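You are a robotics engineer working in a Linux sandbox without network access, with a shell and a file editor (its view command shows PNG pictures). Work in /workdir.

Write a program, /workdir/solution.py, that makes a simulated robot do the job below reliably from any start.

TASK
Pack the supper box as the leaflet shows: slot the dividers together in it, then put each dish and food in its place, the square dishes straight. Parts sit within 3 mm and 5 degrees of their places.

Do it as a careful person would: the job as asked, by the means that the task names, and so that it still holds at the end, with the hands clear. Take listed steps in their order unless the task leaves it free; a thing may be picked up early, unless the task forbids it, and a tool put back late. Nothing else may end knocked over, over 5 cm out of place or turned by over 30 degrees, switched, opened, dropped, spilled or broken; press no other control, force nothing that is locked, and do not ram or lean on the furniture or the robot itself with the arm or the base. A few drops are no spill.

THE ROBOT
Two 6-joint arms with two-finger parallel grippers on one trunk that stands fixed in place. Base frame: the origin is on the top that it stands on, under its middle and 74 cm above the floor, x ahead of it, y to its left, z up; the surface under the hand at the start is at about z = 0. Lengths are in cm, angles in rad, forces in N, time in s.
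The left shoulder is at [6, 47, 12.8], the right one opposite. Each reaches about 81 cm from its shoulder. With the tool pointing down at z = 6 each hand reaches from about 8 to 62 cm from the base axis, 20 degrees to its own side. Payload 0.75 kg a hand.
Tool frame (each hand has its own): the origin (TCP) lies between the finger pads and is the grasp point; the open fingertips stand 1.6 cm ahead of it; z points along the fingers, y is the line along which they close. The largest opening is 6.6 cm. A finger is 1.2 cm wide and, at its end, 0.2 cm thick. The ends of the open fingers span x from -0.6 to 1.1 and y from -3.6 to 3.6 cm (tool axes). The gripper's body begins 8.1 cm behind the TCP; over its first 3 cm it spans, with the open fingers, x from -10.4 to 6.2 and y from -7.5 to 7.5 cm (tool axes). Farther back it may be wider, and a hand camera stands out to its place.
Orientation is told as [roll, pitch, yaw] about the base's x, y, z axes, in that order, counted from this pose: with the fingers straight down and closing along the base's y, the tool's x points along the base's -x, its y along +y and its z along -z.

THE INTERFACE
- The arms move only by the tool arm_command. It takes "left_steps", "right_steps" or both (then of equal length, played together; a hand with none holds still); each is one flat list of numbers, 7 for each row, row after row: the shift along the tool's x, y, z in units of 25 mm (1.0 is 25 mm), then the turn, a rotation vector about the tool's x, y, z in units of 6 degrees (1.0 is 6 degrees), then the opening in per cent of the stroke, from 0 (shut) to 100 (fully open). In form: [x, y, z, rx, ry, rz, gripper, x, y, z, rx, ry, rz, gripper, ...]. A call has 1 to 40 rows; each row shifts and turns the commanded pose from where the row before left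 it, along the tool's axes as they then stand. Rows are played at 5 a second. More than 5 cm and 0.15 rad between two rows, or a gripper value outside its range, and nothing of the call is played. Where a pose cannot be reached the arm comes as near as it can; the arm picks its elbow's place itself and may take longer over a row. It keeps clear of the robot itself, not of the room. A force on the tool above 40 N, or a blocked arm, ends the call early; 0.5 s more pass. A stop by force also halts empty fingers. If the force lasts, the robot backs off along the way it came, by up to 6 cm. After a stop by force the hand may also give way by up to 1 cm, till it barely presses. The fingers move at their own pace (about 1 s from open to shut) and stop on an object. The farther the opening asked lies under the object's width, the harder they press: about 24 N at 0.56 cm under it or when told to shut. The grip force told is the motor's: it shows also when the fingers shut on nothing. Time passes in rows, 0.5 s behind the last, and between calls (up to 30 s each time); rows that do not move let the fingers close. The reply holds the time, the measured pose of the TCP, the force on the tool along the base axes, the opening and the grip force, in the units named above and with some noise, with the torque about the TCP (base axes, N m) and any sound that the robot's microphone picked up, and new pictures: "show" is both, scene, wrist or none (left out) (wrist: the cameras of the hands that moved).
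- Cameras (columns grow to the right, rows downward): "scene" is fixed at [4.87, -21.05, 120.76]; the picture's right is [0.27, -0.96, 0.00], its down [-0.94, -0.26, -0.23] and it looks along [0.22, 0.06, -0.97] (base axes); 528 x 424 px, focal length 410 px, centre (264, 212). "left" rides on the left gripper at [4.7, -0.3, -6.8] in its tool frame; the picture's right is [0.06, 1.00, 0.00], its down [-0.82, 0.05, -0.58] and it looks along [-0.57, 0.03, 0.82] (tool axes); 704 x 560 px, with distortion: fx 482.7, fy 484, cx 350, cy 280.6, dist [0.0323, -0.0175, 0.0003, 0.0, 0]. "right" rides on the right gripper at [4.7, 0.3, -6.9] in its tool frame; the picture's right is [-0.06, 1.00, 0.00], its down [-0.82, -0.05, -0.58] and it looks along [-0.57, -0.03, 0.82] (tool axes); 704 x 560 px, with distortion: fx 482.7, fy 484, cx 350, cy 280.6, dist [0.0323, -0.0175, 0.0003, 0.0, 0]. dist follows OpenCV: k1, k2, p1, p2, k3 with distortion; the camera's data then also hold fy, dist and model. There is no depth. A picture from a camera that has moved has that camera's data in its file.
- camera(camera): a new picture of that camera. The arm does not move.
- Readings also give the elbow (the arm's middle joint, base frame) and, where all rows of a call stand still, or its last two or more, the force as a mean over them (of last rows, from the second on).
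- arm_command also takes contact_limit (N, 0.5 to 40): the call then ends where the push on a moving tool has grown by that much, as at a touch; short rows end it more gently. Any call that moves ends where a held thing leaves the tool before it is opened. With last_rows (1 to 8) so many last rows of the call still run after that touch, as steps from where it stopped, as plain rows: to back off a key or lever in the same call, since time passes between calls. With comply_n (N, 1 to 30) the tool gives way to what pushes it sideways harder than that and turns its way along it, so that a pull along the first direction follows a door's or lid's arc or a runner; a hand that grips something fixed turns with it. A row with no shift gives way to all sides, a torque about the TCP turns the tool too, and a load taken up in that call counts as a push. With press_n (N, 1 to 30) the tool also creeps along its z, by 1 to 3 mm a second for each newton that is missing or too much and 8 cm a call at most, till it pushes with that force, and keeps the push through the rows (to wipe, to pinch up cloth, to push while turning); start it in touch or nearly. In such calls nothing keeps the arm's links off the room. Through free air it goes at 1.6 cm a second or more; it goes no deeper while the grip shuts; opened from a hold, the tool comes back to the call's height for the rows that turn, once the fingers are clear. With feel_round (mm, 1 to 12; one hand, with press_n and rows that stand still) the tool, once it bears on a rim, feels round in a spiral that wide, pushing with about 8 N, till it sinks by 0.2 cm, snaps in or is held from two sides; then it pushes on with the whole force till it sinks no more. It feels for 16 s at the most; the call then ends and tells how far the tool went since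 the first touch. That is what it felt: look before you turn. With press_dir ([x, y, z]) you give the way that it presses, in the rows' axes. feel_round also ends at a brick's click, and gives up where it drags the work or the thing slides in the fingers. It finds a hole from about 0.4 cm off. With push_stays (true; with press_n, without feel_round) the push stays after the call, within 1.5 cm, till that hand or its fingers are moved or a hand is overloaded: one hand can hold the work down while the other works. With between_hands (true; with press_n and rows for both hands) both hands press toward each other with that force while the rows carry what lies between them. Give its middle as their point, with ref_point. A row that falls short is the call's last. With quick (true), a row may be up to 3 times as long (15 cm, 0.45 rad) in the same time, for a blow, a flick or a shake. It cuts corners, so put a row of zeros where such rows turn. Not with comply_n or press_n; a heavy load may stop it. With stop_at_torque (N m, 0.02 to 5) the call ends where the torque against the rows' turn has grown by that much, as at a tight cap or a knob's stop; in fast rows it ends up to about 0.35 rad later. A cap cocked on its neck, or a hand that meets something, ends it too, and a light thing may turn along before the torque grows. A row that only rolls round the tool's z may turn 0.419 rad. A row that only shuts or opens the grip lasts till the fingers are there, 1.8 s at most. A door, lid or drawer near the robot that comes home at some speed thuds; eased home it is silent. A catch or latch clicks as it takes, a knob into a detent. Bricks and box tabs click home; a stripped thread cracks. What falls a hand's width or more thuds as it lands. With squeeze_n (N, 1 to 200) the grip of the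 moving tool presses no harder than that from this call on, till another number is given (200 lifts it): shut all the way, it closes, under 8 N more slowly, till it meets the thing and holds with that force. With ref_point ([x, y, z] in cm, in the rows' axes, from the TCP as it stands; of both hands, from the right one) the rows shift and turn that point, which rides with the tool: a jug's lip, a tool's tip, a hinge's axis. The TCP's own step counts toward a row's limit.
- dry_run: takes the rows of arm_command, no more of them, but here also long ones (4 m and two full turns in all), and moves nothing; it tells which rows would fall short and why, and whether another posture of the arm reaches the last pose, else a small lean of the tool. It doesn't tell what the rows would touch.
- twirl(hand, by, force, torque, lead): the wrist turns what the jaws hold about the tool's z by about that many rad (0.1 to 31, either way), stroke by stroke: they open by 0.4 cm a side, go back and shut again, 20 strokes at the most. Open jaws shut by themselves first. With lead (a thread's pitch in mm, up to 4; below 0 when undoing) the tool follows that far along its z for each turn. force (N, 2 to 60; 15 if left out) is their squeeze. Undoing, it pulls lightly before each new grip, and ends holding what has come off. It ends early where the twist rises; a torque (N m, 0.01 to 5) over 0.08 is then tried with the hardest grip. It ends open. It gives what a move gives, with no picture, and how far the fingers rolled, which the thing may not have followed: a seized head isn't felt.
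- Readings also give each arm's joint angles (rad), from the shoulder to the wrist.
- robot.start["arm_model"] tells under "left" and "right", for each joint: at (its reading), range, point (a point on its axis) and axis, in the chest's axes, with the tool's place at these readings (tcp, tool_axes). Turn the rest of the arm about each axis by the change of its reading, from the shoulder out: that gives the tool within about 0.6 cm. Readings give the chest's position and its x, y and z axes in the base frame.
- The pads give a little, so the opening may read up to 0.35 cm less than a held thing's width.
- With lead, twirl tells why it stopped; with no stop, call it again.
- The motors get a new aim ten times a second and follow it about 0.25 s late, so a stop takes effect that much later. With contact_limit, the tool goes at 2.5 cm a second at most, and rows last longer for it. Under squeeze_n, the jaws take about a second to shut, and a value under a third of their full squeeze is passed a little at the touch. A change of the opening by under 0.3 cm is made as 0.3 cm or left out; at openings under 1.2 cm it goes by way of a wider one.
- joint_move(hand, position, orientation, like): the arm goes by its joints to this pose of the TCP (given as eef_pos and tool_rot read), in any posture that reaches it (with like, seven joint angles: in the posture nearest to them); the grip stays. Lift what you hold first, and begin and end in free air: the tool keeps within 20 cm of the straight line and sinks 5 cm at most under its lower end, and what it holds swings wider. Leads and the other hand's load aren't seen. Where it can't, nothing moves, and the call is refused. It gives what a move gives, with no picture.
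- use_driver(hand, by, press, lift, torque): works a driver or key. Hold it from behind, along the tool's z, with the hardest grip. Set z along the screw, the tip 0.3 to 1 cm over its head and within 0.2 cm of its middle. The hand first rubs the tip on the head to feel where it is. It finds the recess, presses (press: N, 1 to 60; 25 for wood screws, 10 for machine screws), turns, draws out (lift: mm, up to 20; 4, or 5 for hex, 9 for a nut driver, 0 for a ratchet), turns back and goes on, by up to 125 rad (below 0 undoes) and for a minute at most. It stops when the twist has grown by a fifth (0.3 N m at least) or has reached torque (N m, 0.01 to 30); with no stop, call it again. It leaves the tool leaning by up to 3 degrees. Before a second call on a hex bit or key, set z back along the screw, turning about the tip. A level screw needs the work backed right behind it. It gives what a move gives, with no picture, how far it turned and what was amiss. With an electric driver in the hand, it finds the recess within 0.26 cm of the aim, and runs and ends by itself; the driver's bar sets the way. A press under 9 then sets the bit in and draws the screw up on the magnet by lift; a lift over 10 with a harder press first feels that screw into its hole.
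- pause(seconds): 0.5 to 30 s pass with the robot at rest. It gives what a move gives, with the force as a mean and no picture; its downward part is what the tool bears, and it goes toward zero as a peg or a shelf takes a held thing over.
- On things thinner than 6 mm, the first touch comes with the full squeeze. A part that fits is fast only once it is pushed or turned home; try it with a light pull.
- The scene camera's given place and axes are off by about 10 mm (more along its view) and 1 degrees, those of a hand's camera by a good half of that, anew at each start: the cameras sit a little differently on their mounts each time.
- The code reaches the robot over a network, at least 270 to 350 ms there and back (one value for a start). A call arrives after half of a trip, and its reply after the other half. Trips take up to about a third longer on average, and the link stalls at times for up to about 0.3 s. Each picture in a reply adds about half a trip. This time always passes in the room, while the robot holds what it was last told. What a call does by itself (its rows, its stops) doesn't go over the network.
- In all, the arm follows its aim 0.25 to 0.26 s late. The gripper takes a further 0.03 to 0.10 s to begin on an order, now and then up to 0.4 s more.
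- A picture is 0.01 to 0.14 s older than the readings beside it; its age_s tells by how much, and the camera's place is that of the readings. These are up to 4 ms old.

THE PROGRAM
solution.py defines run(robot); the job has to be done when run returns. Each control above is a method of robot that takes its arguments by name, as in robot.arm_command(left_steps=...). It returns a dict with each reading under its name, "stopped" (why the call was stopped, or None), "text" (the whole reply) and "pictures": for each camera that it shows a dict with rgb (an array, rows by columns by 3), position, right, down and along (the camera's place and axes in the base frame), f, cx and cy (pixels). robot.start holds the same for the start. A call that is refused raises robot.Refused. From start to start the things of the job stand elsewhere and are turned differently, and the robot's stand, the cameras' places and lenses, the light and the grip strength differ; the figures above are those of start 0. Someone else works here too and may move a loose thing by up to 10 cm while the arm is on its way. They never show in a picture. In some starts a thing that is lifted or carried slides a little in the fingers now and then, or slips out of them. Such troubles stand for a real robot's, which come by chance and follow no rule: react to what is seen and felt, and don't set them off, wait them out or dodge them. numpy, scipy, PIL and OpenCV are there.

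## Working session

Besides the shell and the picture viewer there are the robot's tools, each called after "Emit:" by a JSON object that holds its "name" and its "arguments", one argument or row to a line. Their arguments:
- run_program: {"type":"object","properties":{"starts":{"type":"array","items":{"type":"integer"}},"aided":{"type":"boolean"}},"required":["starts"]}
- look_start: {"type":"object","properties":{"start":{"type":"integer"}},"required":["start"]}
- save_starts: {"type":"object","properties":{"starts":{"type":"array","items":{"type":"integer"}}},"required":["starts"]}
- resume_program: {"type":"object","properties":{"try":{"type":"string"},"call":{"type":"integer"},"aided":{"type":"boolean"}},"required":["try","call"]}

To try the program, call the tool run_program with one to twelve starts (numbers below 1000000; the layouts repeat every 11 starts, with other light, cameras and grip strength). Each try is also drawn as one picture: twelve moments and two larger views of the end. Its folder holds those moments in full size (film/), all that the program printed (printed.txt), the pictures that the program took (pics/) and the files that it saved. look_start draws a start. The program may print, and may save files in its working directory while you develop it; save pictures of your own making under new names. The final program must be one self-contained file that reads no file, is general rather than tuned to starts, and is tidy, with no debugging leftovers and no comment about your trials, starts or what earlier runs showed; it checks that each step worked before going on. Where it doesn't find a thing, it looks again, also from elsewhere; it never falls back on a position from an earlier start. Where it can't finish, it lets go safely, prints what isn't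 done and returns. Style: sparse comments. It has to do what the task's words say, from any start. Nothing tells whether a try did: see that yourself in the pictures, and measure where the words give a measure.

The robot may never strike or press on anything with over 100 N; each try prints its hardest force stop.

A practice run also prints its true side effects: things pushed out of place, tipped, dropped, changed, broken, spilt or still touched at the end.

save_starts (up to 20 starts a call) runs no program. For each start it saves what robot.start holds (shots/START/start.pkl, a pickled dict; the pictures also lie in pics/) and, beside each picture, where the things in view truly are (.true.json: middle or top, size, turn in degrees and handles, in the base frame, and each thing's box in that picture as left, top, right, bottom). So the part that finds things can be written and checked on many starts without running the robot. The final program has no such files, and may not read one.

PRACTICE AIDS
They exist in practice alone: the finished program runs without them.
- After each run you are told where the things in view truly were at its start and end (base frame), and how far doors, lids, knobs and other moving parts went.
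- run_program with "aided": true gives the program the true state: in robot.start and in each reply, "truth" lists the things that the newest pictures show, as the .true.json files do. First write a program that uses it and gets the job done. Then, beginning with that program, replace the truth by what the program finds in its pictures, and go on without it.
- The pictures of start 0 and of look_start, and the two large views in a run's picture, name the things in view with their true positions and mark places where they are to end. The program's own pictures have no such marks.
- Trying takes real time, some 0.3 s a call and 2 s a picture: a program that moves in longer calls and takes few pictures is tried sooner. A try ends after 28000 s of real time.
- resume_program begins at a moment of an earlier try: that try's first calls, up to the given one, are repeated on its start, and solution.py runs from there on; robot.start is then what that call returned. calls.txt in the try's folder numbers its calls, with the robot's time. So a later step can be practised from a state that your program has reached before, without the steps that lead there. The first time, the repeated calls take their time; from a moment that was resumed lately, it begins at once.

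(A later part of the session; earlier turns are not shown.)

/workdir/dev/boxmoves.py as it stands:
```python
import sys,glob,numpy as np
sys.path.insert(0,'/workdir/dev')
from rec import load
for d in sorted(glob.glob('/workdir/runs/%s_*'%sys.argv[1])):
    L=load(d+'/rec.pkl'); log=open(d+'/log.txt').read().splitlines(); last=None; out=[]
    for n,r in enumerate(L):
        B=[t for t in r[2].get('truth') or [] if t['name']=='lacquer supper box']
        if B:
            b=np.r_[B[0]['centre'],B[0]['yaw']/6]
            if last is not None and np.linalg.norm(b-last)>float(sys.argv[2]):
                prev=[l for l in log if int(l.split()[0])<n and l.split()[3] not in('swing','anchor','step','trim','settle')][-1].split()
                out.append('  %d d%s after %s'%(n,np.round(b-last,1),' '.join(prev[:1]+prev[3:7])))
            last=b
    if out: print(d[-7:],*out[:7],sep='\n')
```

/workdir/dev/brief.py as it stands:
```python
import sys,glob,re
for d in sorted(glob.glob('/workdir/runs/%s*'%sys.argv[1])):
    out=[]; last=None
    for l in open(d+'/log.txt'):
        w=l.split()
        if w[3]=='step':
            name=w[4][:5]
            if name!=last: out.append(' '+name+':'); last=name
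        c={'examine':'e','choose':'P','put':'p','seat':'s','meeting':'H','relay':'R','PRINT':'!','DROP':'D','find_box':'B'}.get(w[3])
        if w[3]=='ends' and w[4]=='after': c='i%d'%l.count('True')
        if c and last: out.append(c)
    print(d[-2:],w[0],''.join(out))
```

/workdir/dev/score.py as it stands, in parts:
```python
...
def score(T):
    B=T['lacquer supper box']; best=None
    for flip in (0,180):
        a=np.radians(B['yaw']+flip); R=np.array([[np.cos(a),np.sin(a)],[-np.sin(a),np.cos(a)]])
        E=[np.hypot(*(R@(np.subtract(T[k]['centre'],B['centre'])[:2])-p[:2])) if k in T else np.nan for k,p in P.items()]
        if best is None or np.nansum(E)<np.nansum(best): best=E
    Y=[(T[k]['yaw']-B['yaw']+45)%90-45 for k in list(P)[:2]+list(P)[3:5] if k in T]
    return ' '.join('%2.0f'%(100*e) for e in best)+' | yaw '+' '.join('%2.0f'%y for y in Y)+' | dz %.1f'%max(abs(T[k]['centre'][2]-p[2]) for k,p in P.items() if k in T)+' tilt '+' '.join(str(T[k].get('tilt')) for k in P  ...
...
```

Emit:
{"name": "run_program", "arguments": {
  "starts": [88,89,90,91,92,93,94,95,96,97,98],
  "aided": true
}}

```text
start 88: the program ran to its end; ended at 774 s after 272 calls; force stops 0; side effects: none; picture: runs/055_start88/film.png
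truly, at the start (base frame, cm): lacquer supper box middle [37.7, -15.2, 2.2], turned -67.0 degrees; long divider middle [43.3, 18.2, 2.4], turned -99.0 degrees; short divider middle [34.5, 19.6, 2.4], turned -99.0 degrees; short divider middle [38.9, 18.9, 2.4], turned -99.0 degrees; little blue bowl middle [11.2, 3.5, 1.3], turned -157.0 degrees; square white dish middle [3.3, 16.6, 0.9], turned 41.0 degrees; square green dish middle [17.5, 17.6, 0.9], turned -172.0 degrees; simmered radish round middle [49.9, -35.9, 1.6], turned -104.0 degrees; grilled salmon piece middle [47.9, -42.1, 1.2], turned 10.0 degrees; rolled omelette slice middle [29.3, -63.6, 1.2], turned 1.0 degrees; moulded rice cake middle [20.5, -58.0, 1.9], turned 84.0 degrees; lidded soy pot middle [35.1, -45.0, 3.7], turned 158.0 degrees; pink bean sweet middle [42.5, -61.2, 1.6], turned -164.0 degrees; food board middle [32.4, -46.0, 0.6], turned -90.0 degrees; pickled plums jar middle [68.9, 44.0, 4.3], turned -78.0 degrees; rice seasoning jar middle [67.7, 35.0, 4.8], turned -96.0 degrees
truly, at the end (base frame, cm): lacquer supper box middle [37.7, -15.2, 2.2], turned -67.0 degrees; long divider middle [43.3, 18.2, 2.4], turned -99.0 degrees; short divider middle [34.5, 19.6, 2.4], turned -99.0 degrees; short divider middle [38.9, 18.9, 2.4], turned -99.0 degrees; little blue bowl middle [11.2, 3.5, 1.3], turned -157.0 degrees; square white dish middle [3.3, 16.6, 0.9], turned 41.0 degrees; square green dish middle [17.5, 17.6, 0.9], turned -172.0 degrees; simmered radish round middle [49.9, -35.9, 1.6], turned -104.0 degrees; grilled salmon piece middle [47.9, -42.1, 1.2], turned 10.0 degrees; rolled omelette slice middle [29.3, -63.6, 1.2], turned 1.0 degrees; moulded rice cake middle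 [20.5, -58.0, 1.9], turned 84.0 degrees; lidded soy pot middle [35.1, -45.0, 3.7], turned 158.0 degrees; pink bean sweet middle [42.5, -61.2, 1.6], turned -164.0 degrees; divider rack middle [38.9, 18.9, 0.8], turned -99.0 degrees; food board middle [32.4, -46.0, 0.6], turned -90.0 degrees; rice seasoning jar middle [67.7, 35.0, 4.8], turned -96.0 degrees

start 89: the program ran to its end; ended at 1218 s after 508 calls; force stops 0; side effects: sb short0 is still touched; picture: runs/055_start89/film.png
truly, at the start (base frame, cm): lacquer supper box middle [41.9, 1.3, 2.2], turned 91.0 degrees; long divider middle [49.5, 31.8, 2.4], turned -110.0 degrees; short divider middle [41.0, 34.8, 2.4], turned -110.0 degrees; short divider middle [45.3, 33.3, 2.4], turned -110.0 degrees; little blue bowl middle [24.5, 20.1, 1.3], turned 7.0 degrees; square white dish middle [11.6, 18.5, 0.9], turned 17.0 degrees; square green dish middle [19.0, 37.7, 0.9], turned -124.0 degrees; simmered radish round middle [41.7, -46.1, 1.6], turned 33.0 degrees; grilled salmon piece middle [26.3, -26.1, 1.2], turned 135.0 degrees; rolled omelette slice middle [49.4, -29.5, 1.2], turned -7.0 degrees; moulded rice cake middle [25.2, -42.6, 1.9], turned -141.0 degrees; lidded soy pot middle [33.3, -21.4, 3.7], turned 54.0 degrees; pink bean sweet middle [24.8, -34.1, 1.6], turned 8.0 degrees; food board middle [37.4, -31.0, 0.6], turned -90.0 degrees; divider rack middle [45.3, 33.3, 0.8], turned -110.0 degrees; leaflet middle [67.0, 5.3, 13.3], turned -91.0 degrees
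truly, at the end (base frame, cm): lacquer supper box middle [41.1, 2.6, 2.2], turned 93.0 degrees; long divider middle [41.1, 2.6, 2.4], turned -87.0 degrees; short divider middle [40.8, 7.1, 7.0], turned -177.0 degrees; short divider middle [41.3, -1.9, 2.4], turned 3.0 degrees; little blue bowl middle [24.5, 20.1, 1.3], turned 7.0 degrees; square white dish middle [11.6, 18.5, 0.9], turned 17.0 degrees; square green dish middle [19.0, 37.7, 0.9], turned -124.0 degrees; simmered radish round middle [41.7, -46.1, 1.6], turned 33.0 degrees; grilled salmon piece middle [26.3, -26.1, 1.2], turned 135.0 degrees; rolled omelette slice middle [49.4, -29.5, 1.2], turned -7.0 degrees; moulded rice cake middle [25.2, -42.6, 1.9], turned -141.0 degrees; lidded soy pot middle [33.3, -21.4, 3.7], turned 54.0 degrees; pink bean sweet middle [24.8, -34.1, 1.6], turned 8.0 degrees; leaflet middle [67.0, 5.3, 13.3], turned -91.0 degrees; divider rack middle [45.7, 33.2, 0.8], turned -110.0 degrees; food board middle [37.4, -31.0, 0.6], turned -90.0 degrees

start 90: the program ran to its end; ended at 4035 s after 1450 calls; force stops 0; side effects: none; picture: runs/055_start90/film.png
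truly, at the start (base frame, cm): lacquer supper box middle [26.3, -14.7, 2.2], turned 177.0 degrees; long divider middle [47.5, 14.8, 2.4], turned -109.0 degrees; short divider middle [39.0, 17.7, 2.4], turned -109.0 degrees; short divider middle [43.3, 16.3, 2.4], turned -109.0 degrees; little blue bowl middle [12.6, 27.1, 1.3], turned -144.0 degrees; square white dish middle [28.1, 7.2, 0.9], turned 108.0 degrees; square green dish middle [12.4, 6.3, 0.9], turned 88.0 degrees; simmered radish round middle [20.9, -49.3, 1.6], turned -160.0 degrees; grilled salmon piece middle [49.4, -37.3, 1.2], turned 175.0 degrees; rolled omelette slice middle [45.2, -27.6, 1.2], turned -174.0 degrees; moulded rice cake middle [44.9, -55.5, 1.9], turned -159.0 degrees; lidded soy pot middle [25.8, -60.6, 1.9], turned 0.0 degrees; pink bean sweet middle [15.8, -36.0, 1.6], turned -152.0 degrees; divider rack middle [43.3, 16.3, 0.8], turned -109.0 degrees; food board middle [33.2, -44.8, 0.6], turned -91.0 degrees; leaflet middle [65.2, -13.3, 13.3], turned -93.0 degrees
truly, at the end (base frame, cm): lacquer supper box middle [26.3, -14.3, 2.2], turned 177.0 degrees; long divider middle [26.3, -14.3, 2.4], turned 177.0 degrees; short divider middle [30.9, -14.6, 2.4], turned -93.0 degrees; short divider middle [21.8, -14.1, 2.4], turned -93.0 degrees; little blue bowl middle [12.6, 27.1, 1.3], turned -144.0 degrees; square white dish middle [44.4, -22.9, 2.0], turned -135.0 degrees; square green dish middle [35.8, -10.1, 1.5], turned 88.0 degrees; grilled salmon piece middle [49.4, -37.3, 1.2], turned 175.0 degrees; rolled omelette slice middle [45.2, -27.7, 1.2], turned -174.0 degrees; moulded rice cake middle [44.9, -55.5, 1.9], turned -159.0 degrees; lidded soy pot middle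 [25.8, -60.6, 1.9], turned 0.0 degrees; pink bean sweet middle [15.8, -36.0, 1.6], turned -152.0 degrees; leaflet middle [65.2, -13.3, 13.3], turned -93.0 degrees; divider rack middle [43.2, 16.3, 0.8], turned -109.0 degrees; food board middle [33.2, -44.8, 0.6], turned -91.0 degrees; pickled plums jar middle [68.9, 44.0, 4.3], turned -78.0 degrees

start 91: the program ran to its end; ended at 2083 s after 846 calls; force stops 0; side effects: none; picture: runs/055_start91/film.png
truly, at the start (base frame, cm): lacquer supper box middle [26.9, -14.2, 2.2], turned 161.0 degrees; long divider middle [52.1, 16.0, 2.4], turned -96.0 degrees; short divider middle [43.2, 17.0, 2.4], turned -96.0 degrees; short divider middle [47.6, 16.5, 2.4], turned -96.0 degrees; little blue bowl middle [50.7, -5.7, 1.3], turned -124.0 degrees; square white dish middle [14.9, 10.7, 0.9], turned 180.0 degrees; square green dish middle [21.4, 32.7, 0.9], turned -134.0 degrees; simmered radish round middle [58.8, -54.8, 1.7], turned -72.0 degrees; grilled salmon piece middle [36.2, -46.2, 2.4], turned -37.0 degrees; rolled omelette slice middle [47.4, -63.1, 1.2], turned 33.0 degrees; moulded rice cake middle [24.6, -35.6, 1.9], turned 7.0 degrees; lidded soy pot middle [52.6, -33.9, 1.9], turned -73.0 degrees; pink bean sweet middle [48.5, -50.8, 2.8], turned 169.0 degrees; food board middle [43.5, -49.1, 0.6], turned -71.0 degrees; divider rack middle [47.6, 16.5, 0.8], turned -96.0 degrees; leaflet middle [69.0, -4.5, 13.3], turned -95.0 degrees
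truly, at the end (base frame, cm): lacquer supper box middle [26.7, -14.0, 2.2], turned 161.0 degrees; long divider middle [26.7, -14.0, 2.4], turned -19.0 degrees; short divider middle [22.4, -12.5, 2.4], turned -109.0 degrees; short divider middle [31.0, -15.5, 2.4], turned -109.0 degrees; little blue bowl middle [33.9, -21.4, 1.9], turned 135.0 degrees; square white dish middle [25.2, -18.4, 1.5], turned -19.0 degrees; square green dish middle [16.5, -15.3, 1.5], turned 161.0 degrees; simmered radish round middle [33.9, -21.3, 2.7], turned 157.0 degrees; grilled salmon piece middle [25.2, -18.4, 2.3], turned -19.0 degrees; rolled omelette slice middle [16.5, -15.4, 2.3], turned -19.0 degrees; moulded rice cake middle [36.9, -12.6, 2.5], turned -11.0 degrees; lidded soy pot middle [28.2, -9.6, 3.1], turned -5.0 degrees; pink bean sweet middle [19.6, -6.5, 2.2], turned -54.0 degrees; food board middle [43.5, -49.1, 0.6], turned -71.0 degrees; divider rack middle [47.7, 16.5, 0.8], turned -96.0 degrees

start 92: the program ran to its end; ended at 2072 s after 856 calls; force stops 0; side effects: none; picture: runs/055_start92/film.png
truly, at the start (base frame, cm): lacquer supper box middle [27.1, -10.3, 2.2], turned 160.0 degrees; long divider middle [47.2, 20.6, 2.4], turned -92.0 degrees; short divider middle [38.2, 21.0, 2.4], turned -92.0 degrees; short divider middle [42.7, 20.8, 2.4], turned -92.0 degrees; little blue bowl middle [25.8, 11.0, 1.3], turned 110.0 degrees; square white dish middle [31.2, 27.2, 0.9], turned 177.0 degrees; square green dish middle [14.3, 31.2, 0.9], turned 169.0 degrees; simmered radish round middle [16.0, -37.5, 1.6], turned -15.0 degrees; grilled salmon piece middle [36.8, -41.4, 2.4], turned -146.0 degrees; rolled omelette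 slice middle [35.3, -58.1, 1.2], turned -173.0 degrees; moulded rice cake middle [42.7, -50.0, 2.6], turned -168.0 degrees; lidded soy pot middle [44.9, -36.1, 2.5], turned 78.0 degrees; pink bean sweet middle [18.4, -29.4, 1.6], turned 50.0 degrees; divider rack middle [42.7, 20.8, 0.8], turned -92.0 degrees; food board middle [32.4, -41.0, 0.6], turned -90.0 degrees; leaflet middle [60.7, -11.7, 13.3], turned -86.0 degrees
truly, at the end (base frame, cm): lacquer supper box middle [27.0, -10.3, 2.2], turned 160.0 degrees; long divider middle [27.0, -10.2, 2.4], turned -20.0 degrees; short divider middle [22.7, -8.7, 2.4], turned -110.0 degrees; short divider middle [31.3, -11.8, 2.4], turned -110.0 degrees; little blue bowl middle [34.1, -17.9, 1.9], turned -30.0 degrees; square white dish middle [25.6, -14.7, 1.5], turned -19.0 degrees; square green dish middle [16.8, -11.5, 1.5], turned -20.0 degrees; simmered radish round middle [34.1, -17.7, 2.7], turned 59.0 degrees; grilled salmon piece middle [25.5, -14.6, 2.3], turned -19.0 degrees; rolled omelette slice middle [16.9, -11.6, 2.3], turned -20.0 degrees; moulded rice cake middle [37.2, -8.9, 2.5], turned 37.0 degrees; lidded soy pot middle [28.6, -5.8, 3.1], turned -105.0 degrees; pink bean sweet middle [19.9, -2.6, 2.2], turned -78.0 degrees; food board middle [32.4, -41.0, 0.6], turned -90.0 degrees; divider rack middle [42.9, 20.8, 0.8], turned -92.0 degrees; rice seasoning jar middle [67.7, 40.0, 4.8], turned -96.0 degrees

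start 93: the program ran to its end; ended at 2360 s after 990 calls; force stops 0; side effects: none; picture: runs/055_start93/film.png
truly, at the start (base frame, cm): lacquer supper box middle [30.0, -14.3, 2.2], turned -84.0 degrees; long divider middle [37.5, 15.8, 2.4], turned -107.0 degrees; short divider middle [28.9, 18.4, 2.4], turned -107.0 degrees; short divider middle [33.2, 17.1, 2.4], turned -107.0 degrees; little blue bowl middle [8.8, 6.1, 1.3], turned -67.0 degrees; square white dish middle [55.8, 8.6, 0.9], turned 78.0 degrees; square green dish middle [16.2, 19.7, 0.9], turned 14.0 degrees; simmered radish round middle [29.7, -62.3, 1.6], turned -46.0 degrees; grilled salmon piece middle [46.3, -20.6, 1.2], turned -51.0 degrees; rolled omelette slice middle [18.2, -33.1, 1.2], turned 30.0 degrees; moulded rice cake middle [45.9, -27.7, 1.9], turned 77.0 degrees; lidded soy pot middle [45.3, -36.4, 2.5], turned 134.0 degrees; pink bean sweet middle [18.7, -41.4, 1.6], turned -163.0 degrees; divider rack middle [33.2, 17.1, 0.8], turned -107.0 degrees; food board middle [32.4, -46.0, 0.6], turned -90.0 degrees; leaflet middle [63.4, -20.8, 13.3], turned -95.0 degrees
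truly, at the end (base frame, cm): lacquer supper box middle [29.3, -14.4, 2.2], turned -81.0 degrees; long divider middle [29.3, -14.4, 2.4], turned -81.0 degrees; short divider middle [30.0, -18.9, 2.4], turned -171.0 degrees; short divider middle [28.5, -9.9, 2.4], turned -171.0 degrees; little blue bowl middle [26.1, -24.3, 1.9], turned -164.0 degrees; square white dish middle [24.8, -15.2, 1.5], turned -81.0 degrees; square green dish middle [23.2, -6.0, 1.5], turned -81.0 degrees; simmered radish round middle [26.1, -24.3, 2.7], turned -126.0 degrees; grilled salmon piece middle [24.7, -15.1, 2.3], turned 99.0 degrees; rolled omelette slice middle [23.3, -6.1, 2.3], turned 99.0 degrees; moulded rice cake middle [35.3, -22.9, 2.5], turned -138.0 degrees; lidded soy pot middle [33.8, -13.7, 3.1], turned -23.0 degrees; pink bean sweet middle [32.4, -4.5, 2.2], turned 112.0 degrees; food board middle [32.4, -46.0, 0.6], turned -90.0 degrees; divider rack middle [33.2, 17.3, 0.8], turned -107.0 degrees

start 94: the program ran to its end; ended at 2257 s after 892 calls; force stops 0; side effects: none; picture: runs/055_start94/film.png
truly, at the start (base frame, cm): lacquer supper box middle [35.4, -6.4, 2.2], turned -82.0 degrees; long divider middle [52.1, 21.4, 2.4], turned -80.0 degrees; short divider middle [43.3, 19.8, 2.4], turned -80.0 degrees; short divider middle [47.7, 20.6, 2.4], turned -80.0 degrees; little blue bowl middle [44.4, 36.0, 1.3], turned 21.0 degrees; square white dish middle [19.6, 14.8, 0.9], turned -82.0 degrees; square green dish middle [19.6, 33.4, 0.9], turned 29.0 degrees; simmered radish round middle [40.1, -56.7, 1.6], turned 143.0 degrees; grilled salmon piece middle [55.6, -14.4, 1.2], turned -62.0 degrees; rolled omelette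 slice middle [42.9, -30.6, 2.4], turned 16.0 degrees; moulded rice cake middle [21.5, -28.3, 1.9], turned 13.0 degrees; lidded soy pot middle [24.8, -51.3, 2.5], turned 36.0 degrees; pink bean sweet middle [50.0, -28.9, 1.6], turned 44.0 degrees; food board middle [37.4, -41.0, 0.6], turned -90.0 degrees; divider rack middle [47.7, 20.6, 0.8], turned -80.0 degrees; leaflet middle [70.2, -14.3, 13.3], turned -89.0 degrees
truly, at the end (base frame, cm): lacquer supper box middle [35.4, -6.2, 2.2], turned -82.0 degrees; long divider middle [35.4, -6.2, 2.4], turned -82.0 degrees; short divider middle [34.8, -1.7, 2.4], turned 8.0 degrees; short divider middle [36.0, -10.7, 2.4], turned -172.0 degrees; little blue bowl middle [32.0, -15.9, 1.9], turned -49.0 degrees; square white dish middle [30.8, -6.9, 1.5], turned 8.0 degrees; square green dish middle [29.5, 2.2, 1.5], turned 8.0 degrees; simmered radish round middle [32.0, -15.9, 2.7], turned -172.0 degrees; grilled salmon piece middle [30.8, -6.9, 2.3], turned 97.0 degrees; rolled omelette slice middle [29.5, 2.2, 2.3], turned 98.0 degrees; moulded rice cake middle [41.3, -14.8, 2.5], turned 177.0 degrees; lidded soy pot middle [39.9, -5.6, 3.1], turned -146.0 degrees; pink bean sweet middle [38.8, 3.5, 2.2], turned 160.0 degrees; food board middle [37.4, -41.0, 0.6], turned -90.0 degrees; divider rack middle [47.8, 20.6, 0.8], turned -80.0 degrees

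start 95: the program ran to its end; ended at 1701 s after 710 calls; force stops 0; side effects: none; picture: runs/055_start95/film.png
truly, at the start (base frame, cm): lacquer supper box middle [27.9, -10.2, 2.2], turned 74.0 degrees; long divider middle [50.3, 25.3, 2.4], turned -87.0 degrees; short divider middle [41.3, 24.8, 2.4], turned -87.0 degrees; short divider middle [45.8, 25.0, 2.4], turned -87.0 degrees; little blue bowl middle [50.1, -12.8, 1.3], turned -24.0 degrees; square white dish middle [67.9, 17.5, 0.9], turned 19.0 degrees; square green dish middle [14.1, 22.5, 0.9], turned 81.0 degrees; simmered radish round middle [26.1, -32.9, 1.6], turned -70.0 degrees; grilled salmon piece middle [54.5, -28.5, 1.2], turned 172.0 degrees; rolled omelette slice middle [33.8, -52.1, 2.4], turned 4.0 degrees; moulded rice cake middle [25.0, -51.9, 1.9], turned 127.0 degrees; lidded soy pot middle [51.4, -45.7, 2.5], turned -42.0 degrees; pink bean sweet middle [49.1, -36.5, 1.6], turned 12.0 degrees; food board middle [37.4, -41.0, 0.6], turned -90.0 degrees; divider rack middle [45.8, 25.0, 0.8], turned -87.0 degrees; leaflet middle [68.1, -11.1, 13.3], turned -89.0 degrees
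truly, at the end (base frame, cm): lacquer supper box middle [27.8, -10.3, 2.2], turned 74.0 degrees; long divider middle [27.8, -10.3, 2.4], turned -106.0 degrees; short divider middle [29.0, -5.9, 2.4], turned -16.0 degrees; short divider middle [26.6, -14.6, 2.4], turned -16.0 degrees; little blue bowl middle [20.9, -17.8, 1.9], turned -141.0 degrees; square white dish middle [23.4, -8.9, 1.5], turned -16.0 degrees; square green dish middle [25.9, -0.2, 1.5], turned 74.0 degrees; simmered radish round middle [20.9, -17.9, 2.7], turned -140.0 degrees; grilled salmon piece middle [23.5, -9.0, 2.3], turned 75.0 degrees; rolled omelette slice middle [25.8, -0.2, 2.3], turned 74.0 degrees; moulded rice cake middle [29.8, -20.3, 2.5], turned -83.0 degrees; lidded soy pot middle [32.3, -11.5, 3.1], turned -131.0 degrees; pink bean sweet middle [34.9, -2.7, 2.2], turned -140.0 degrees; food board middle [37.4, -41.0, 0.6], turned -90.0 degrees; divider rack middle [46.2, 25.0, 0.8], turned -88.0 degrees

start 96: the program ran to its end; ended at 1648 s after 666 calls; force stops 0; side effects: none; picture: runs/055_start96/film.png
truly, at the start (base frame, cm): lacquer supper box middle [23.1, 7.2, 2.2], turned -7.0 degrees; long divider middle [51.1, 29.6, 2.4], turned -89.0 degrees; short divider middle [42.2, 29.5, 2.4], turned -89.0 degrees; short divider middle [46.7, 29.5, 2.4], turned -89.0 degrees; little blue bowl middle [30.1, 25.1, 1.3], turned 2.0 degrees; square white dish middle [15.8, 30.5, 0.9], turned -146.0 degrees; square green dish middle [23.6, 40.2, 0.9], turned -71.0 degrees; simmered radish round middle [45.3, -29.5, 1.6], turned 108.0 degrees; grilled salmon piece middle [49.0, -6.1, 1.2], turned -166.0 degrees; rolled omelette slice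 middle [20.4, -15.7, 1.2], turned -51.0 degrees; moulded rice cake middle [39.8, -17.9, 3.1], turned 25.0 degrees; lidded soy pot middle [38.7, -28.6, 3.7], turned 100.0 degrees; pink bean sweet middle [20.0, -36.3, 1.6], turned -29.0 degrees; food board middle [32.4, -26.0, 0.6], turned -90.0 degrees; divider rack middle [46.7, 29.5, 0.8], turned -89.0 degrees; leaflet middle [66.0, 7.0, 13.3], turned -90.0 degrees
truly, at the end (base frame, cm): lacquer supper box middle [23.0, 7.2, 2.2], turned -7.0 degrees; long divider middle [23.0, 7.2, 2.4], turned 173.0 degrees; short divider middle [27.6, 6.6, 2.4], turned 83.0 degrees; short divider middle [18.5, 7.7, 2.4], turned 83.0 degrees; little blue bowl middle [14.4, 12.8, 1.9], turned 119.0 degrees; square white dish middle [23.7, 11.8, 1.5], turned -97.0 degrees; square green dish middle [32.8, 10.7, 1.5], turned -97.0 degrees; simmered radish round middle [14.5, 12.9, 2.7], turned -121.0 degrees; grilled salmon piece middle [23.5, 11.8, 2.3], turned -6.0 degrees; rolled omelette slice middle [32.6, 10.7, 2.3], turned -7.0 degrees; moulded rice cake middle [13.3, 3.6, 2.5], turned -54.0 degrees; lidded soy pot middle [22.5, 2.5, 3.1], turned 27.0 degrees; pink bean sweet middle [31.6, 1.6, 2.2], turned 143.0 degrees; food board middle [32.4, -26.0, 0.6], turned -90.0 degrees; divider rack middle [46.6, 29.5, 0.8], turned -89.0 degrees; rice vinegar bottle middle [68.9, -45.0, 10.0], turned -99.0 degrees

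start 97: the program ran to its end; ended at 1922 s after 809 calls; force stops 0; side effects: none; picture: runs/055_start97/film.png
truly, at the start (base frame, cm): lacquer supper box middle [38.1, 1.9, 2.2], turned -177.0 degrees; long divider middle [53.2, 34.9, 2.4], turned -86.0 degrees; short divider middle [44.3, 34.3, 2.4], turned -86.0 degrees; short divider middle [48.8, 34.6, 2.4], turned -86.0 degrees; little blue bowl middle [28.6, 18.1, 1.3], turned -42.0 degrees; square white dish middle [22.9, 30.3, 0.9], turned -29.0 degrees; square green dish middle [25.0, 46.6, 0.9], turned -127.0 degrees; simmered radish round middle [23.9, -37.1, 1.6], turned -108.0 degrees; grilled salmon piece middle [49.9, -16.1, 1.2], turned -88.0 degrees; rolled omelette slice middle [33.9, -19.6, 2.1], turned 43.0 degrees; moulded rice cake middle [42.9, -25.1, 3.1], turned 123.0 degrees; lidded soy pot middle [52.4, -29.3, 2.5], turned -108.0 degrees; food board middle [37.4, -33.1, 0.6], turned -91.0 degrees; divider rack middle [48.8, 34.6, 0.8], turned -86.0 degrees; leaflet middle [68.2, 0.2, 13.3], turned -94.0 degrees
truly, at the end (base frame, cm): lacquer supper box middle [38.1, 1.9, 2.2], turned -177.0 degrees; long divider middle [38.1, 1.9, 2.4], turned 3.0 degrees; short divider middle [42.6, 2.1, 2.4], turned 93.0 degrees; short divider middle [33.6, 1.7, 2.4], turned -87.0 degrees; little blue bowl middle [28.7, 6.1, 1.9], turned 63.0 degrees; square white dish middle [37.7, 6.6, 1.5], turned -177.0 degrees; square green dish middle [47.0, 7.1, 1.5], turned -87.0 degrees; simmered radish round middle [28.6, 5.9, 2.7], turned 47.0 degrees; grilled salmon piece middle [37.8, 6.5, 2.3], turned -176.0 degrees; rolled omelette slice middle [47.1, 7.1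, 2.3], turned -177.0 degrees; moulded rice cake middle [29.2, -3.2, 2.5], turned 37.0 degrees; lidded soy pot middle [38.3, -2.8, 3.1], turned -43.0 degrees; pink bean sweet middle [47.4, -2.2, 2.2], turned -74.0 degrees; food board middle [37.4, -33.1, 0.6], turned -91.0 degrees; divider rack middle [49.0, 34.6, 0.8], turned -87.0 degrees

start 98: the program ran to its end; ended at 1823 s after 716 calls; force stops 0; side effects: none; picture: runs/055_start98/film.png
truly, at the start (base frame, cm): lacquer supper box middle [31.5, -14.6, 2.2], turned -32.0 degrees; long divider middle [43.3, 16.6, 2.4], turned -105.0 degrees; short divider middle [34.6, 18.9, 2.4], turned -105.0 degrees; short divider middle [38.9, 17.8, 2.4], turned -105.0 degrees; little blue bowl middle [20.8, 6.9, 1.3], turned 92.0 degrees; square white dish middle [14.1, 25.8, 0.9], turned 133.0 degrees; square green dish middle [61.6, 13.2, 0.9], turned 110.0 degrees; simmered radish round middle [53.8, -39.3, 1.6], turned 3.0 degrees; grilled salmon piece middle [53.1, -19.1, 1.2], turned 175.0 degrees; rolled omelette slice middle [24.3, -34.1, 1.2], turned 177.0 degrees; moulded rice cake middle [29.8, -49.8, 3.1], turned -72.0 degrees; lidded soy pot middle [37.6, -45.6, 3.7], turned -126.0 degrees; pink bean sweet middle [23.8, -41.0, 1.6], turned -24.0 degrees; divider rack middle [38.9, 17.8, 0.8], turned -105.0 degrees; food board middle [38.0, -47.0, 0.6], turned -90.0 degrees; leaflet middle [67.9, -17.6, 13.3], turned -87.0 degrees
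truly, at the end (base frame, cm): lacquer supper box middle [31.5, -14.5, 2.2], turned -32.0 degrees; long divider middle [31.5, -14.5, 2.4], turned -32.0 degrees; short divider middle [27.6, -12.1, 2.4], turned -122.0 degrees; short divider middle [35.3, -16.9, 2.4], turned 58.0 degrees; little blue bowl middle [36.9, -23.5, 1.9], turned -52.0 degrees; square white dish middle [28.9, -18.3, 1.5], turned -33.0 degrees; square green dish middle [21.3, -13.4, 1.5], turned 148.0 degrees; simmered radish round middle [36.8, -23.3, 2.7], turned -177.0 degrees; grilled salmon piece middle [29.0, -18.5, 2.3], turned -32.0 degrees; rolled omelette slice middle [21.1, -13.4, 2.3], turned -33.0 degrees; moulded rice cake middle [41.7, -15.5, 2.5], turned -40.0 degrees; lidded soy pot middle [33.9, -10.5, 3.1], turned -178.0 degrees; pink bean sweet middle [26.2, -5.5, 2.2], turned -80.0 degrees; food board middle [38.0, -47.0, 0.6], turned -90.0 degrees; divider rack middle [39.3, 17.7, 0.8], turned -106.0 degrees
```

```bash
cd /workdir && cat > dev/report.sh <<'E'
cd /workdir; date; python3 dev/score.py $1; python3 dev/brief.py $1 | sed 's/ green:e white:e blue:e omele:e salmo:e radis:e bean:e soy:e rice:e!/ OK/; s/ [a-z]*:Ppe\b//g'; grep -H "PRINT\|CRASH" runs/$1_*/log.txt | grep -v "is packed" | awk '{$2="";$3="";$4="";print}' | cut -c15-150; python3 dev/boxmoves.py $1 0.7
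E
sh dev/report.sh 055
```

```text
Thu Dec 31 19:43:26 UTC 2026
start88 2891 4514 3881 5505 2896 1657 5644 3236 4399 | yaw -15 18 -22 -13 | dz 1.1 tilt 0 0 0 0 0 0 0 0 0
start89 3118 2964 2966 4318 3021 3956 5047 2725 4191 | yaw -37 14 -10 42 | dz 1.1 tilt 0 0 0 0 0 0 0 0 0
start90  8 2223 3659 1995 3587 4028 2555 4166 4645 | yaw  1 -42  9 -2 | dz 1.2 tilt 0 30 0 0 0 0 0 90 0
start91 10  1  2  1  1  9 14  1  1 | yaw  0  0  0  0 | dz 0.1 tilt 0 0 0 0 0 180 0 0 0
start92  4 19 10 16 11 12 19 13 18 | yaw  0  1  0  1 | dz 0.1 tilt 0 0 0 0 0 0 0 0 0
start93  8 12 10  7  3 10 10 10 14 | yaw  0  0  0  0 | dz 0.1 tilt 0 0 0 0 0 0 0 0 0
start94  7  5 10  7  5 10 10 11 14 | yaw  0  0  0 -1 | dz 0.1 tilt 0 0 0 0 0 0 0 0 0
start95  4 14 12  7 17 11 10  9 14 | yaw  0  0  0  1 | dz 0.1 tilt 0 0 0 0 0 0 0 0 0
start96 10 13 14 10  7  7 14 11 11 | yaw  0  0  0  1 | dz 0.1 tilt 0 0 0 0 0 0 0 0 0
start97  9 17  5  9  7 18 14  7  5 | yaw  0  0  0  1 | dz 0.1 tilt 0 0 0 0 0 0 0 0 0
start98 18 20 19 21  7  4 19  9  9 | yaw  0 -1 -1  0 | dz 0.1 tilt 0 0 0 0 0 0 0 0 0
88 272  long:eP!eP!eP!eP!eP!eP!eP!eP!eP!eP!eP!eP!eP!eP!eP!
89 508  long:ePi2e short:ePi2eseePi1B!!!!!!!!!!!!!!!
90 1450  long:ePHi1i2e short:ePi2eseePi2ese green:PpePpe white:PRpePpeP!peeeeeeeeeeeeeeeee!eeeeeee!eeeeeee!eeeeee!eeeeeee!eeeeeeee!eeeeee!eeeeee!eeeeee!eeeeeee!eeeeee!eeeee!eeeeee!eeeeee!
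91 845  long:ePi2ee short:ePi2eseePi2ese green:PRpePpe white:PRpePpe bean:PpePpe soy:PRHpe green:e white:B!e blue:e omele:e salmo:e radis:e bean:e soy:e rice:e!
92 855  long:ePi2e short:ePi2eseePi2ese green:P!RpeePRpeP!eePRpePpe white:PRpePpe bean:PpePpePpe green:e white:e blue:e omele:e salmo:e radis:ePpe bean:e soy:e rice:e OK
93 989  long:ePi1i2e short:eP!eeePi2eseeP!eP!ePHi2ese white:PRpePpe radis:PpePpe bean:PRpePpe rice:P!eePpe OK
94 891  long:ePi2e short:ePHi1i2eeseePi2ese white:PRpeP!eePpePpePpe blue:PRpePpe omele:PpePpe salmo:PRpePpe radis:PpePpe OK
95 709  long:ePi2ese short:ePi2eseePi2ese white:PRpePpe salmo:PpePpe OK
96 665  long:ePi2e short:ePi2eseePi2eseee salmo:PRpePpe radis:P!eePpe OK
97 808  long:ePi2e short:ePi2eseePi2ese green:PRpePpe omele:PRpePpe salmo:PpePpe bean:PpePp!e green:e white:e blue:e omele:e salmo:eeee radis:e bean:e soy:e rice:e!
98 715  long:ePi2e short:ePHi2eseePi2ese green:PRpePpe white:PRpePpe green:B!e white:e blue:e omele:e salmo:e radis:e bean:e soy:e rice:e!
88/log.txt:104    Packing the long divider: the long divider was not where it had been.
88/log.txt:116    Packing the long divider: the long divider was not where it had been.
88/log.txt:128    Packing the long divider: the long divider was not where it had been.
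88/log.txt:140    Packing the long divider: the long divider was not where it had been.
88/log.txt:152    Packing the long divider: the long divider was not where it had been.
88/log.txt:164    Packing the long divider: the long divider was not where it had been.
88/log.txt:176    Packing the long divider: the long divider was not where it had been.
88/log.txt:188    Packing the long divider: the long divider was not where it had been.
88/log.txt:200    Packing the long divider: the long divider was not where it had been.
88/log.txt:212    Packing the long divider: the long divider was not where it had been.
88/log.txt:224    Packing the long divider: the long divider was not where it had been.
88/log.txt:236    Packing the long divider: the long divider was not where it had been.
88/log.txt:248    Packing the long divider: the long divider was not where it had been.
88/log.txt:260    Packing the long divider: the long divider was not where it had been.
88/log.txt:272    Packing the long divider: the long divider was not where it had been.
89/log.txt:480    Packing the short divider: the box was not where it had been.
89/log.txt:495    Looking round: the right arm was stopped (out of reach).
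89/log.txt:496    Looking round: the right arm was stopped (out of reach).
89/log.txt:497    Looking round: the right arm was stopped (out of reach).
89/log.txt:498    Looking round: the right arm was stopped (out of reach).
89/log.txt:499    Looking round: the right arm was stopped (out of reach).
89/log.txt:500    Looking round: the right arm was stopped (out of reach).
89/log.txt:501    Looking round: the right arm was stopped (out of reach).
89/log.txt:502    Looking round: the right arm was stopped (out of reach).
89/log.txt:503    Looking round: the right arm was stopped (out of reach).
89/log.txt:504    Looking round: the right arm was stopped (out of reach).
89/log.txt:505    Looking round: the right arm was stopped (out of reach).
89/log.txt:506    Looking round: the right arm was stopped (out of reach).
89/log.txt:507    Looking round: the right arm was stopped (out of reach).
89/log.txt:508    Looking round: the right arm was stopped (out of reach).
90/log.txt:568    Packing the white dish: the right arm was stopped (stopped in row 4 (right hand): the held thing left the tool; the co
90/log.txt:713    Packing the white dish: the white dish was not found.
90/log.txt:771    Packing the white dish: the white dish was not found.
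90/log.txt:831    Packing the white dish: the white dish was not found.
90/log.txt:885    Packing the white dish: the white dish was not found.
90/log.txt:945    Packing the white dish: the white dish was not found.
90/log.txt:1008    Packing the white dish: the white dish was not found.
90/log.txt:1064    Packing the white dish: the white dish was not found.
90/log.txt:1120    Packing the white dish: the white dish was not found.
90/log.txt:1174    Packing the white dish: the white dish was not found.
90/log.txt:1234    Packing the white dish: the white dish was not found.
90/log.txt:1290    Packing the white dish: the white dish was not found.
90/log.txt:1340    Packing the white dish: the white dish was not found.
90/log.txt:1395    Packing the white dish: the white dish was not found.
90/log.txt:1450    Packing the white dish: the white dish was not found.
91/log.txt:813    Packing the white dish: the box was not where it had been.
92/log.txt:371    Packing the green dish: the left arm was stopped (stopped in row 13 (left hand): the held thing left the tool; the com
92/log.txt:422    Packing the green dish: the green dish was not where it had been.
93/log.txt:352    Packing the short divider: the right arm was stopped (stopped in row 8 (right hand): the held thing left the tool; the
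93/log.txt:501    Packing the short divider: the short divider was not gripped well.
93/log.txt:521    Packing the short divider: the right arm was stopped (stopped in row 7 (right hand): the held thing left the tool; the
93/log.txt:919    Packing the rice cake: the rice cake was not where it had been.
94/log.txt:496    Packing the white dish: the white dish was not where it had been.
96/log.txt:521    Packing the radish: the radish was not where it had been.
97/log.txt:703    Packing the bean sweet: the right arm was stopped (out of reach).
98/log.txt:678    Packing the green dish: the box was not where it had been.
start89
  466 d[-0.8  1.2  0.   0.3] after 465 press 10 [-0.58 -0.2
```

```bash
cd /workdir && cat > dev/v.sh <<'E'
awk -v a=$2 -v b=$3 '$1>=a && $1<=b' /workdir/runs/$1*/log.txt | grep -vE " (${4:-swing|trim|settle|step}) " | awk '{$2="";$3="";print}' | cut -c1-${5:-160}; echo
E
sh dev/v.sh 055_start88 0 118 'swing|trim|settle|step|examine'; grep examine runs/055_start88/log.txt | head -14 | cut -c1-150; sh dev/v.sh 055_start89 440 497; sed -n 494,498p runs/055_start89/calls.txt; cp runs/055_start88/ov/104_take.jpg w/a.jpg
```

```text
14   fingers 1.00 0
14   fingers 0.98 0
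34   fingers 1.00 0
55   fingers 1.00 0
55   calibrated <37.52 -15.07 0.00 y-66.9 t0.0> 20 0.55
55   leaflet <65.63 -12.90 13.30 y-89.8 t0.0> 0.85
55   rack <38.68 19.02 2.40 y-98.7 t1.2> 0.97
99   miss long divider [-28.55 18.25 -0.02] [ 0.36 -0.14 -31.72] 0
99   choose long divider 2.72 8.99 left 40.04 [0.45 0. 0.16] 0.60
104   take long divider 0.20 0.72 <43.08 18.36 2.38 y-97.0 t0.7> [-0. -0.01 -0.01 0. 0. 0.03] TRUE d[ 0.02 -0.03 0.02] y-1.9 t0
104   PRINT Packing the long divider: the long divider was not where it had been.
111   miss long divider [-28.54 18.21 -0.04] [ 0.24 -0.18 -31.67] 0
111   choose long divider 2.89 9.03 left 40.10 [0.45 0. 0.16] 0.60
116   take long divider 0.10 0.61 <43.09 18.32 2.35 y-96.7 t0.6> [ 0. 0.03 -0.01 0.01 0. 0.03] TRUE d[-0.02 -0.05 0.05] y-2.2 t0
116   PRINT Packing the long divider: the long divider was not where it had been.

59 t185 r255 examine green dish 0.90 <17.25 17.59 0.96 y7.8 t1.4> TRUE d[ 0.01 0.09 -0.06] y0.3 t0
63 t194 r262 examine white dish 0.78 <3.05 16.50 0.91 y40.9 t0.1> TRUE d[ 0.1 0.12 -0.01] y0.2 t0
67 t204 r268 examine blue bowl 0.87 <11.00 3.42 1.30 y5.4 t0.2> TRUE d[-0.01 0.16 -0. ] y0.0 t0
72 t220 r276 examine omelette 0.97 <29.40 -63.51 1.27 y0.7 t0.5> TRUE d[-0.17 0.03 -0.07] y0.5 t0
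76 t229 r282 examine salmon 0.99 <47.89 -41.93 1.21 y10.6 t0.1> TRUE d[-0.11 0. -0.01] y-0.4 t0
80 t240 r288 examine radish 0.92 <49.83 -35.71 1.60 y4.8 t0.3> TRUE d[-0.07 -0.03 0. ] y0.0 t0
84 t250 r294 examine bean sweet 0.94 <42.52 -61.07 1.67 y-6.2 t0.5> TRUE d[-0.11 -0. -0.07] y0.0 t0
88 t258 r301 examine soy pot 0.74 <35.13 -44.88 3.64 y0.3 t0.4> TRUE d[-0.14 0. 0.06] y0.0 t0
92 t270 r308 examine rice cake 0.84 <20.57 -57.95 1.94 y-8.8 t0.1> TRUE d[-0.17 0.01 -0.04] y0.0 t0
99 t291 r322 examine long divider 0.97 <43.09 18.35 2.38 y-98.6 t0.4> TRUE d[ 0.02 -0.04 0.02] y-0.3 t0
111 t326 r341 examine long divider 0.95 <43.06 18.32 2.36 y-98.5 t0.3> TRUE d[-0.01 -0.02 0.04] y-0.3 t0
123 t361 r361 examine long divider 0.98 <43.05 18.35 2.31 y-98.6 t0.1> TRUE d[ 0.01 -0.01 0.09] y-0.3 t0
135 t397 r382 examine long divider 0.96 <43.06 18.29 2.34 y-98.6 t0.3> TRUE d[-0.05 -0.02 0.06] y-0.3 t0
147 t431 r402 examine long divider 0.95 <43.08 18.35 2.34 y-98.6 t0.2> TRUE d[ 0.02 -0.04 0.06] y-0.3 t0
440   ends before [[-8.87 0.04 0.87] [ 8.93 -0. 0.75]]
443   anchor 0.95 98 [-0.12 0.06 0.04] [ 0.37 -0.01 -0.05]
445   anchor 0.98 140 [-0.02 -0.06 0. ] [-0.03 -0.04 -0.19]
447   anchor 0.97 202 [ 0.05 -0.02 0.05] [-0.16 -0.15 0.09]
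449   anchor 0.98 210 [ 0.02 -0.01 0.03] [-0.17 -0.16 -0. ]
451   anchor 0.95 137 [-0.01 0.01 0.1 ] [ 0.07 -0.06 0.01]
451   watch short divider 0.93 2 5 <42.45 6.13 5.77 y-179.0 t2.2> [[-0.16 -0.01 -0.37] [-0.18 0. 0.35]] TRUE d[0.11 0.03 0.03] y0.1 t2
451   ends after [[-9.03 -0. -0.54] [ 8.75 -0.02 0.09]] [ True False]
454   over 6.93 right 45.00 <4.60 9.30 4.40 y-90.0 t135.0>
458   anchor 0.96 53 [ 0.13 -0.03 -0.12] [ 0.02 0.18 -0.22]
462   press 6 [-0.21 0.02 -0.2 ] -1.30 0.60 3.10
463   press 10 [-0.24 0.04 -0.24] -1.70 -2.10 3.30
464   press 10 [-0.61 -0.01 -1.04] -0.50 1.30 1.90
465   press 10 [-0.58 -0.2 -2.19] -0.10 1.10 0.50
467   deliver short divider left 0.97 0.33
473   anchor 0.95 59 [-0.02 0.79 0.04] [0.02 0.08 1.47]
475   anchor 0.97 148 [ 1.26 0.77 -0.01] [-0.03 -0.18 1.82]
480   find_box 0.91 [1.3 0.77 0. 0. 0. 0.03]
480   PRINT Packing the short divider: the box was not where it had been.
481   deliver short divider left 0.94 0.33
487   anchor 0.97 140 [-0.07 0.12 0.02] [0.06 0.12 0.11]
490   anchor 0.93 203 [-0.03 0.01 0.01] [-0.1 -0.11 0.34]
492   anchor 0.96 140 [ 0.04 -0.04 0.03] [-0.15 -0.15 0.22]
492   watch short divider 0.88 2 3 <40.57 7.45 9.65 y-177.9 t2.4> [[ 0.03 -0.09 -0.24] [ 0.03 -0.2 0.26]] TRUE d[0.08 0.07 0.05] y-0.5 t3
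495   PRINT Looking round: the right arm was stopped (out of reach).
496   PRINT Looking round: the right arm was stopped (out of reach).
497   PRINT Looking round: the right arm was stopped (out of reach).

494 1200.9 s arm_command
495 1202.3 s arm_command
496 1203.3 s arm_command
497 1204.5 s arm_command
498 1205.6 s arm_command
```

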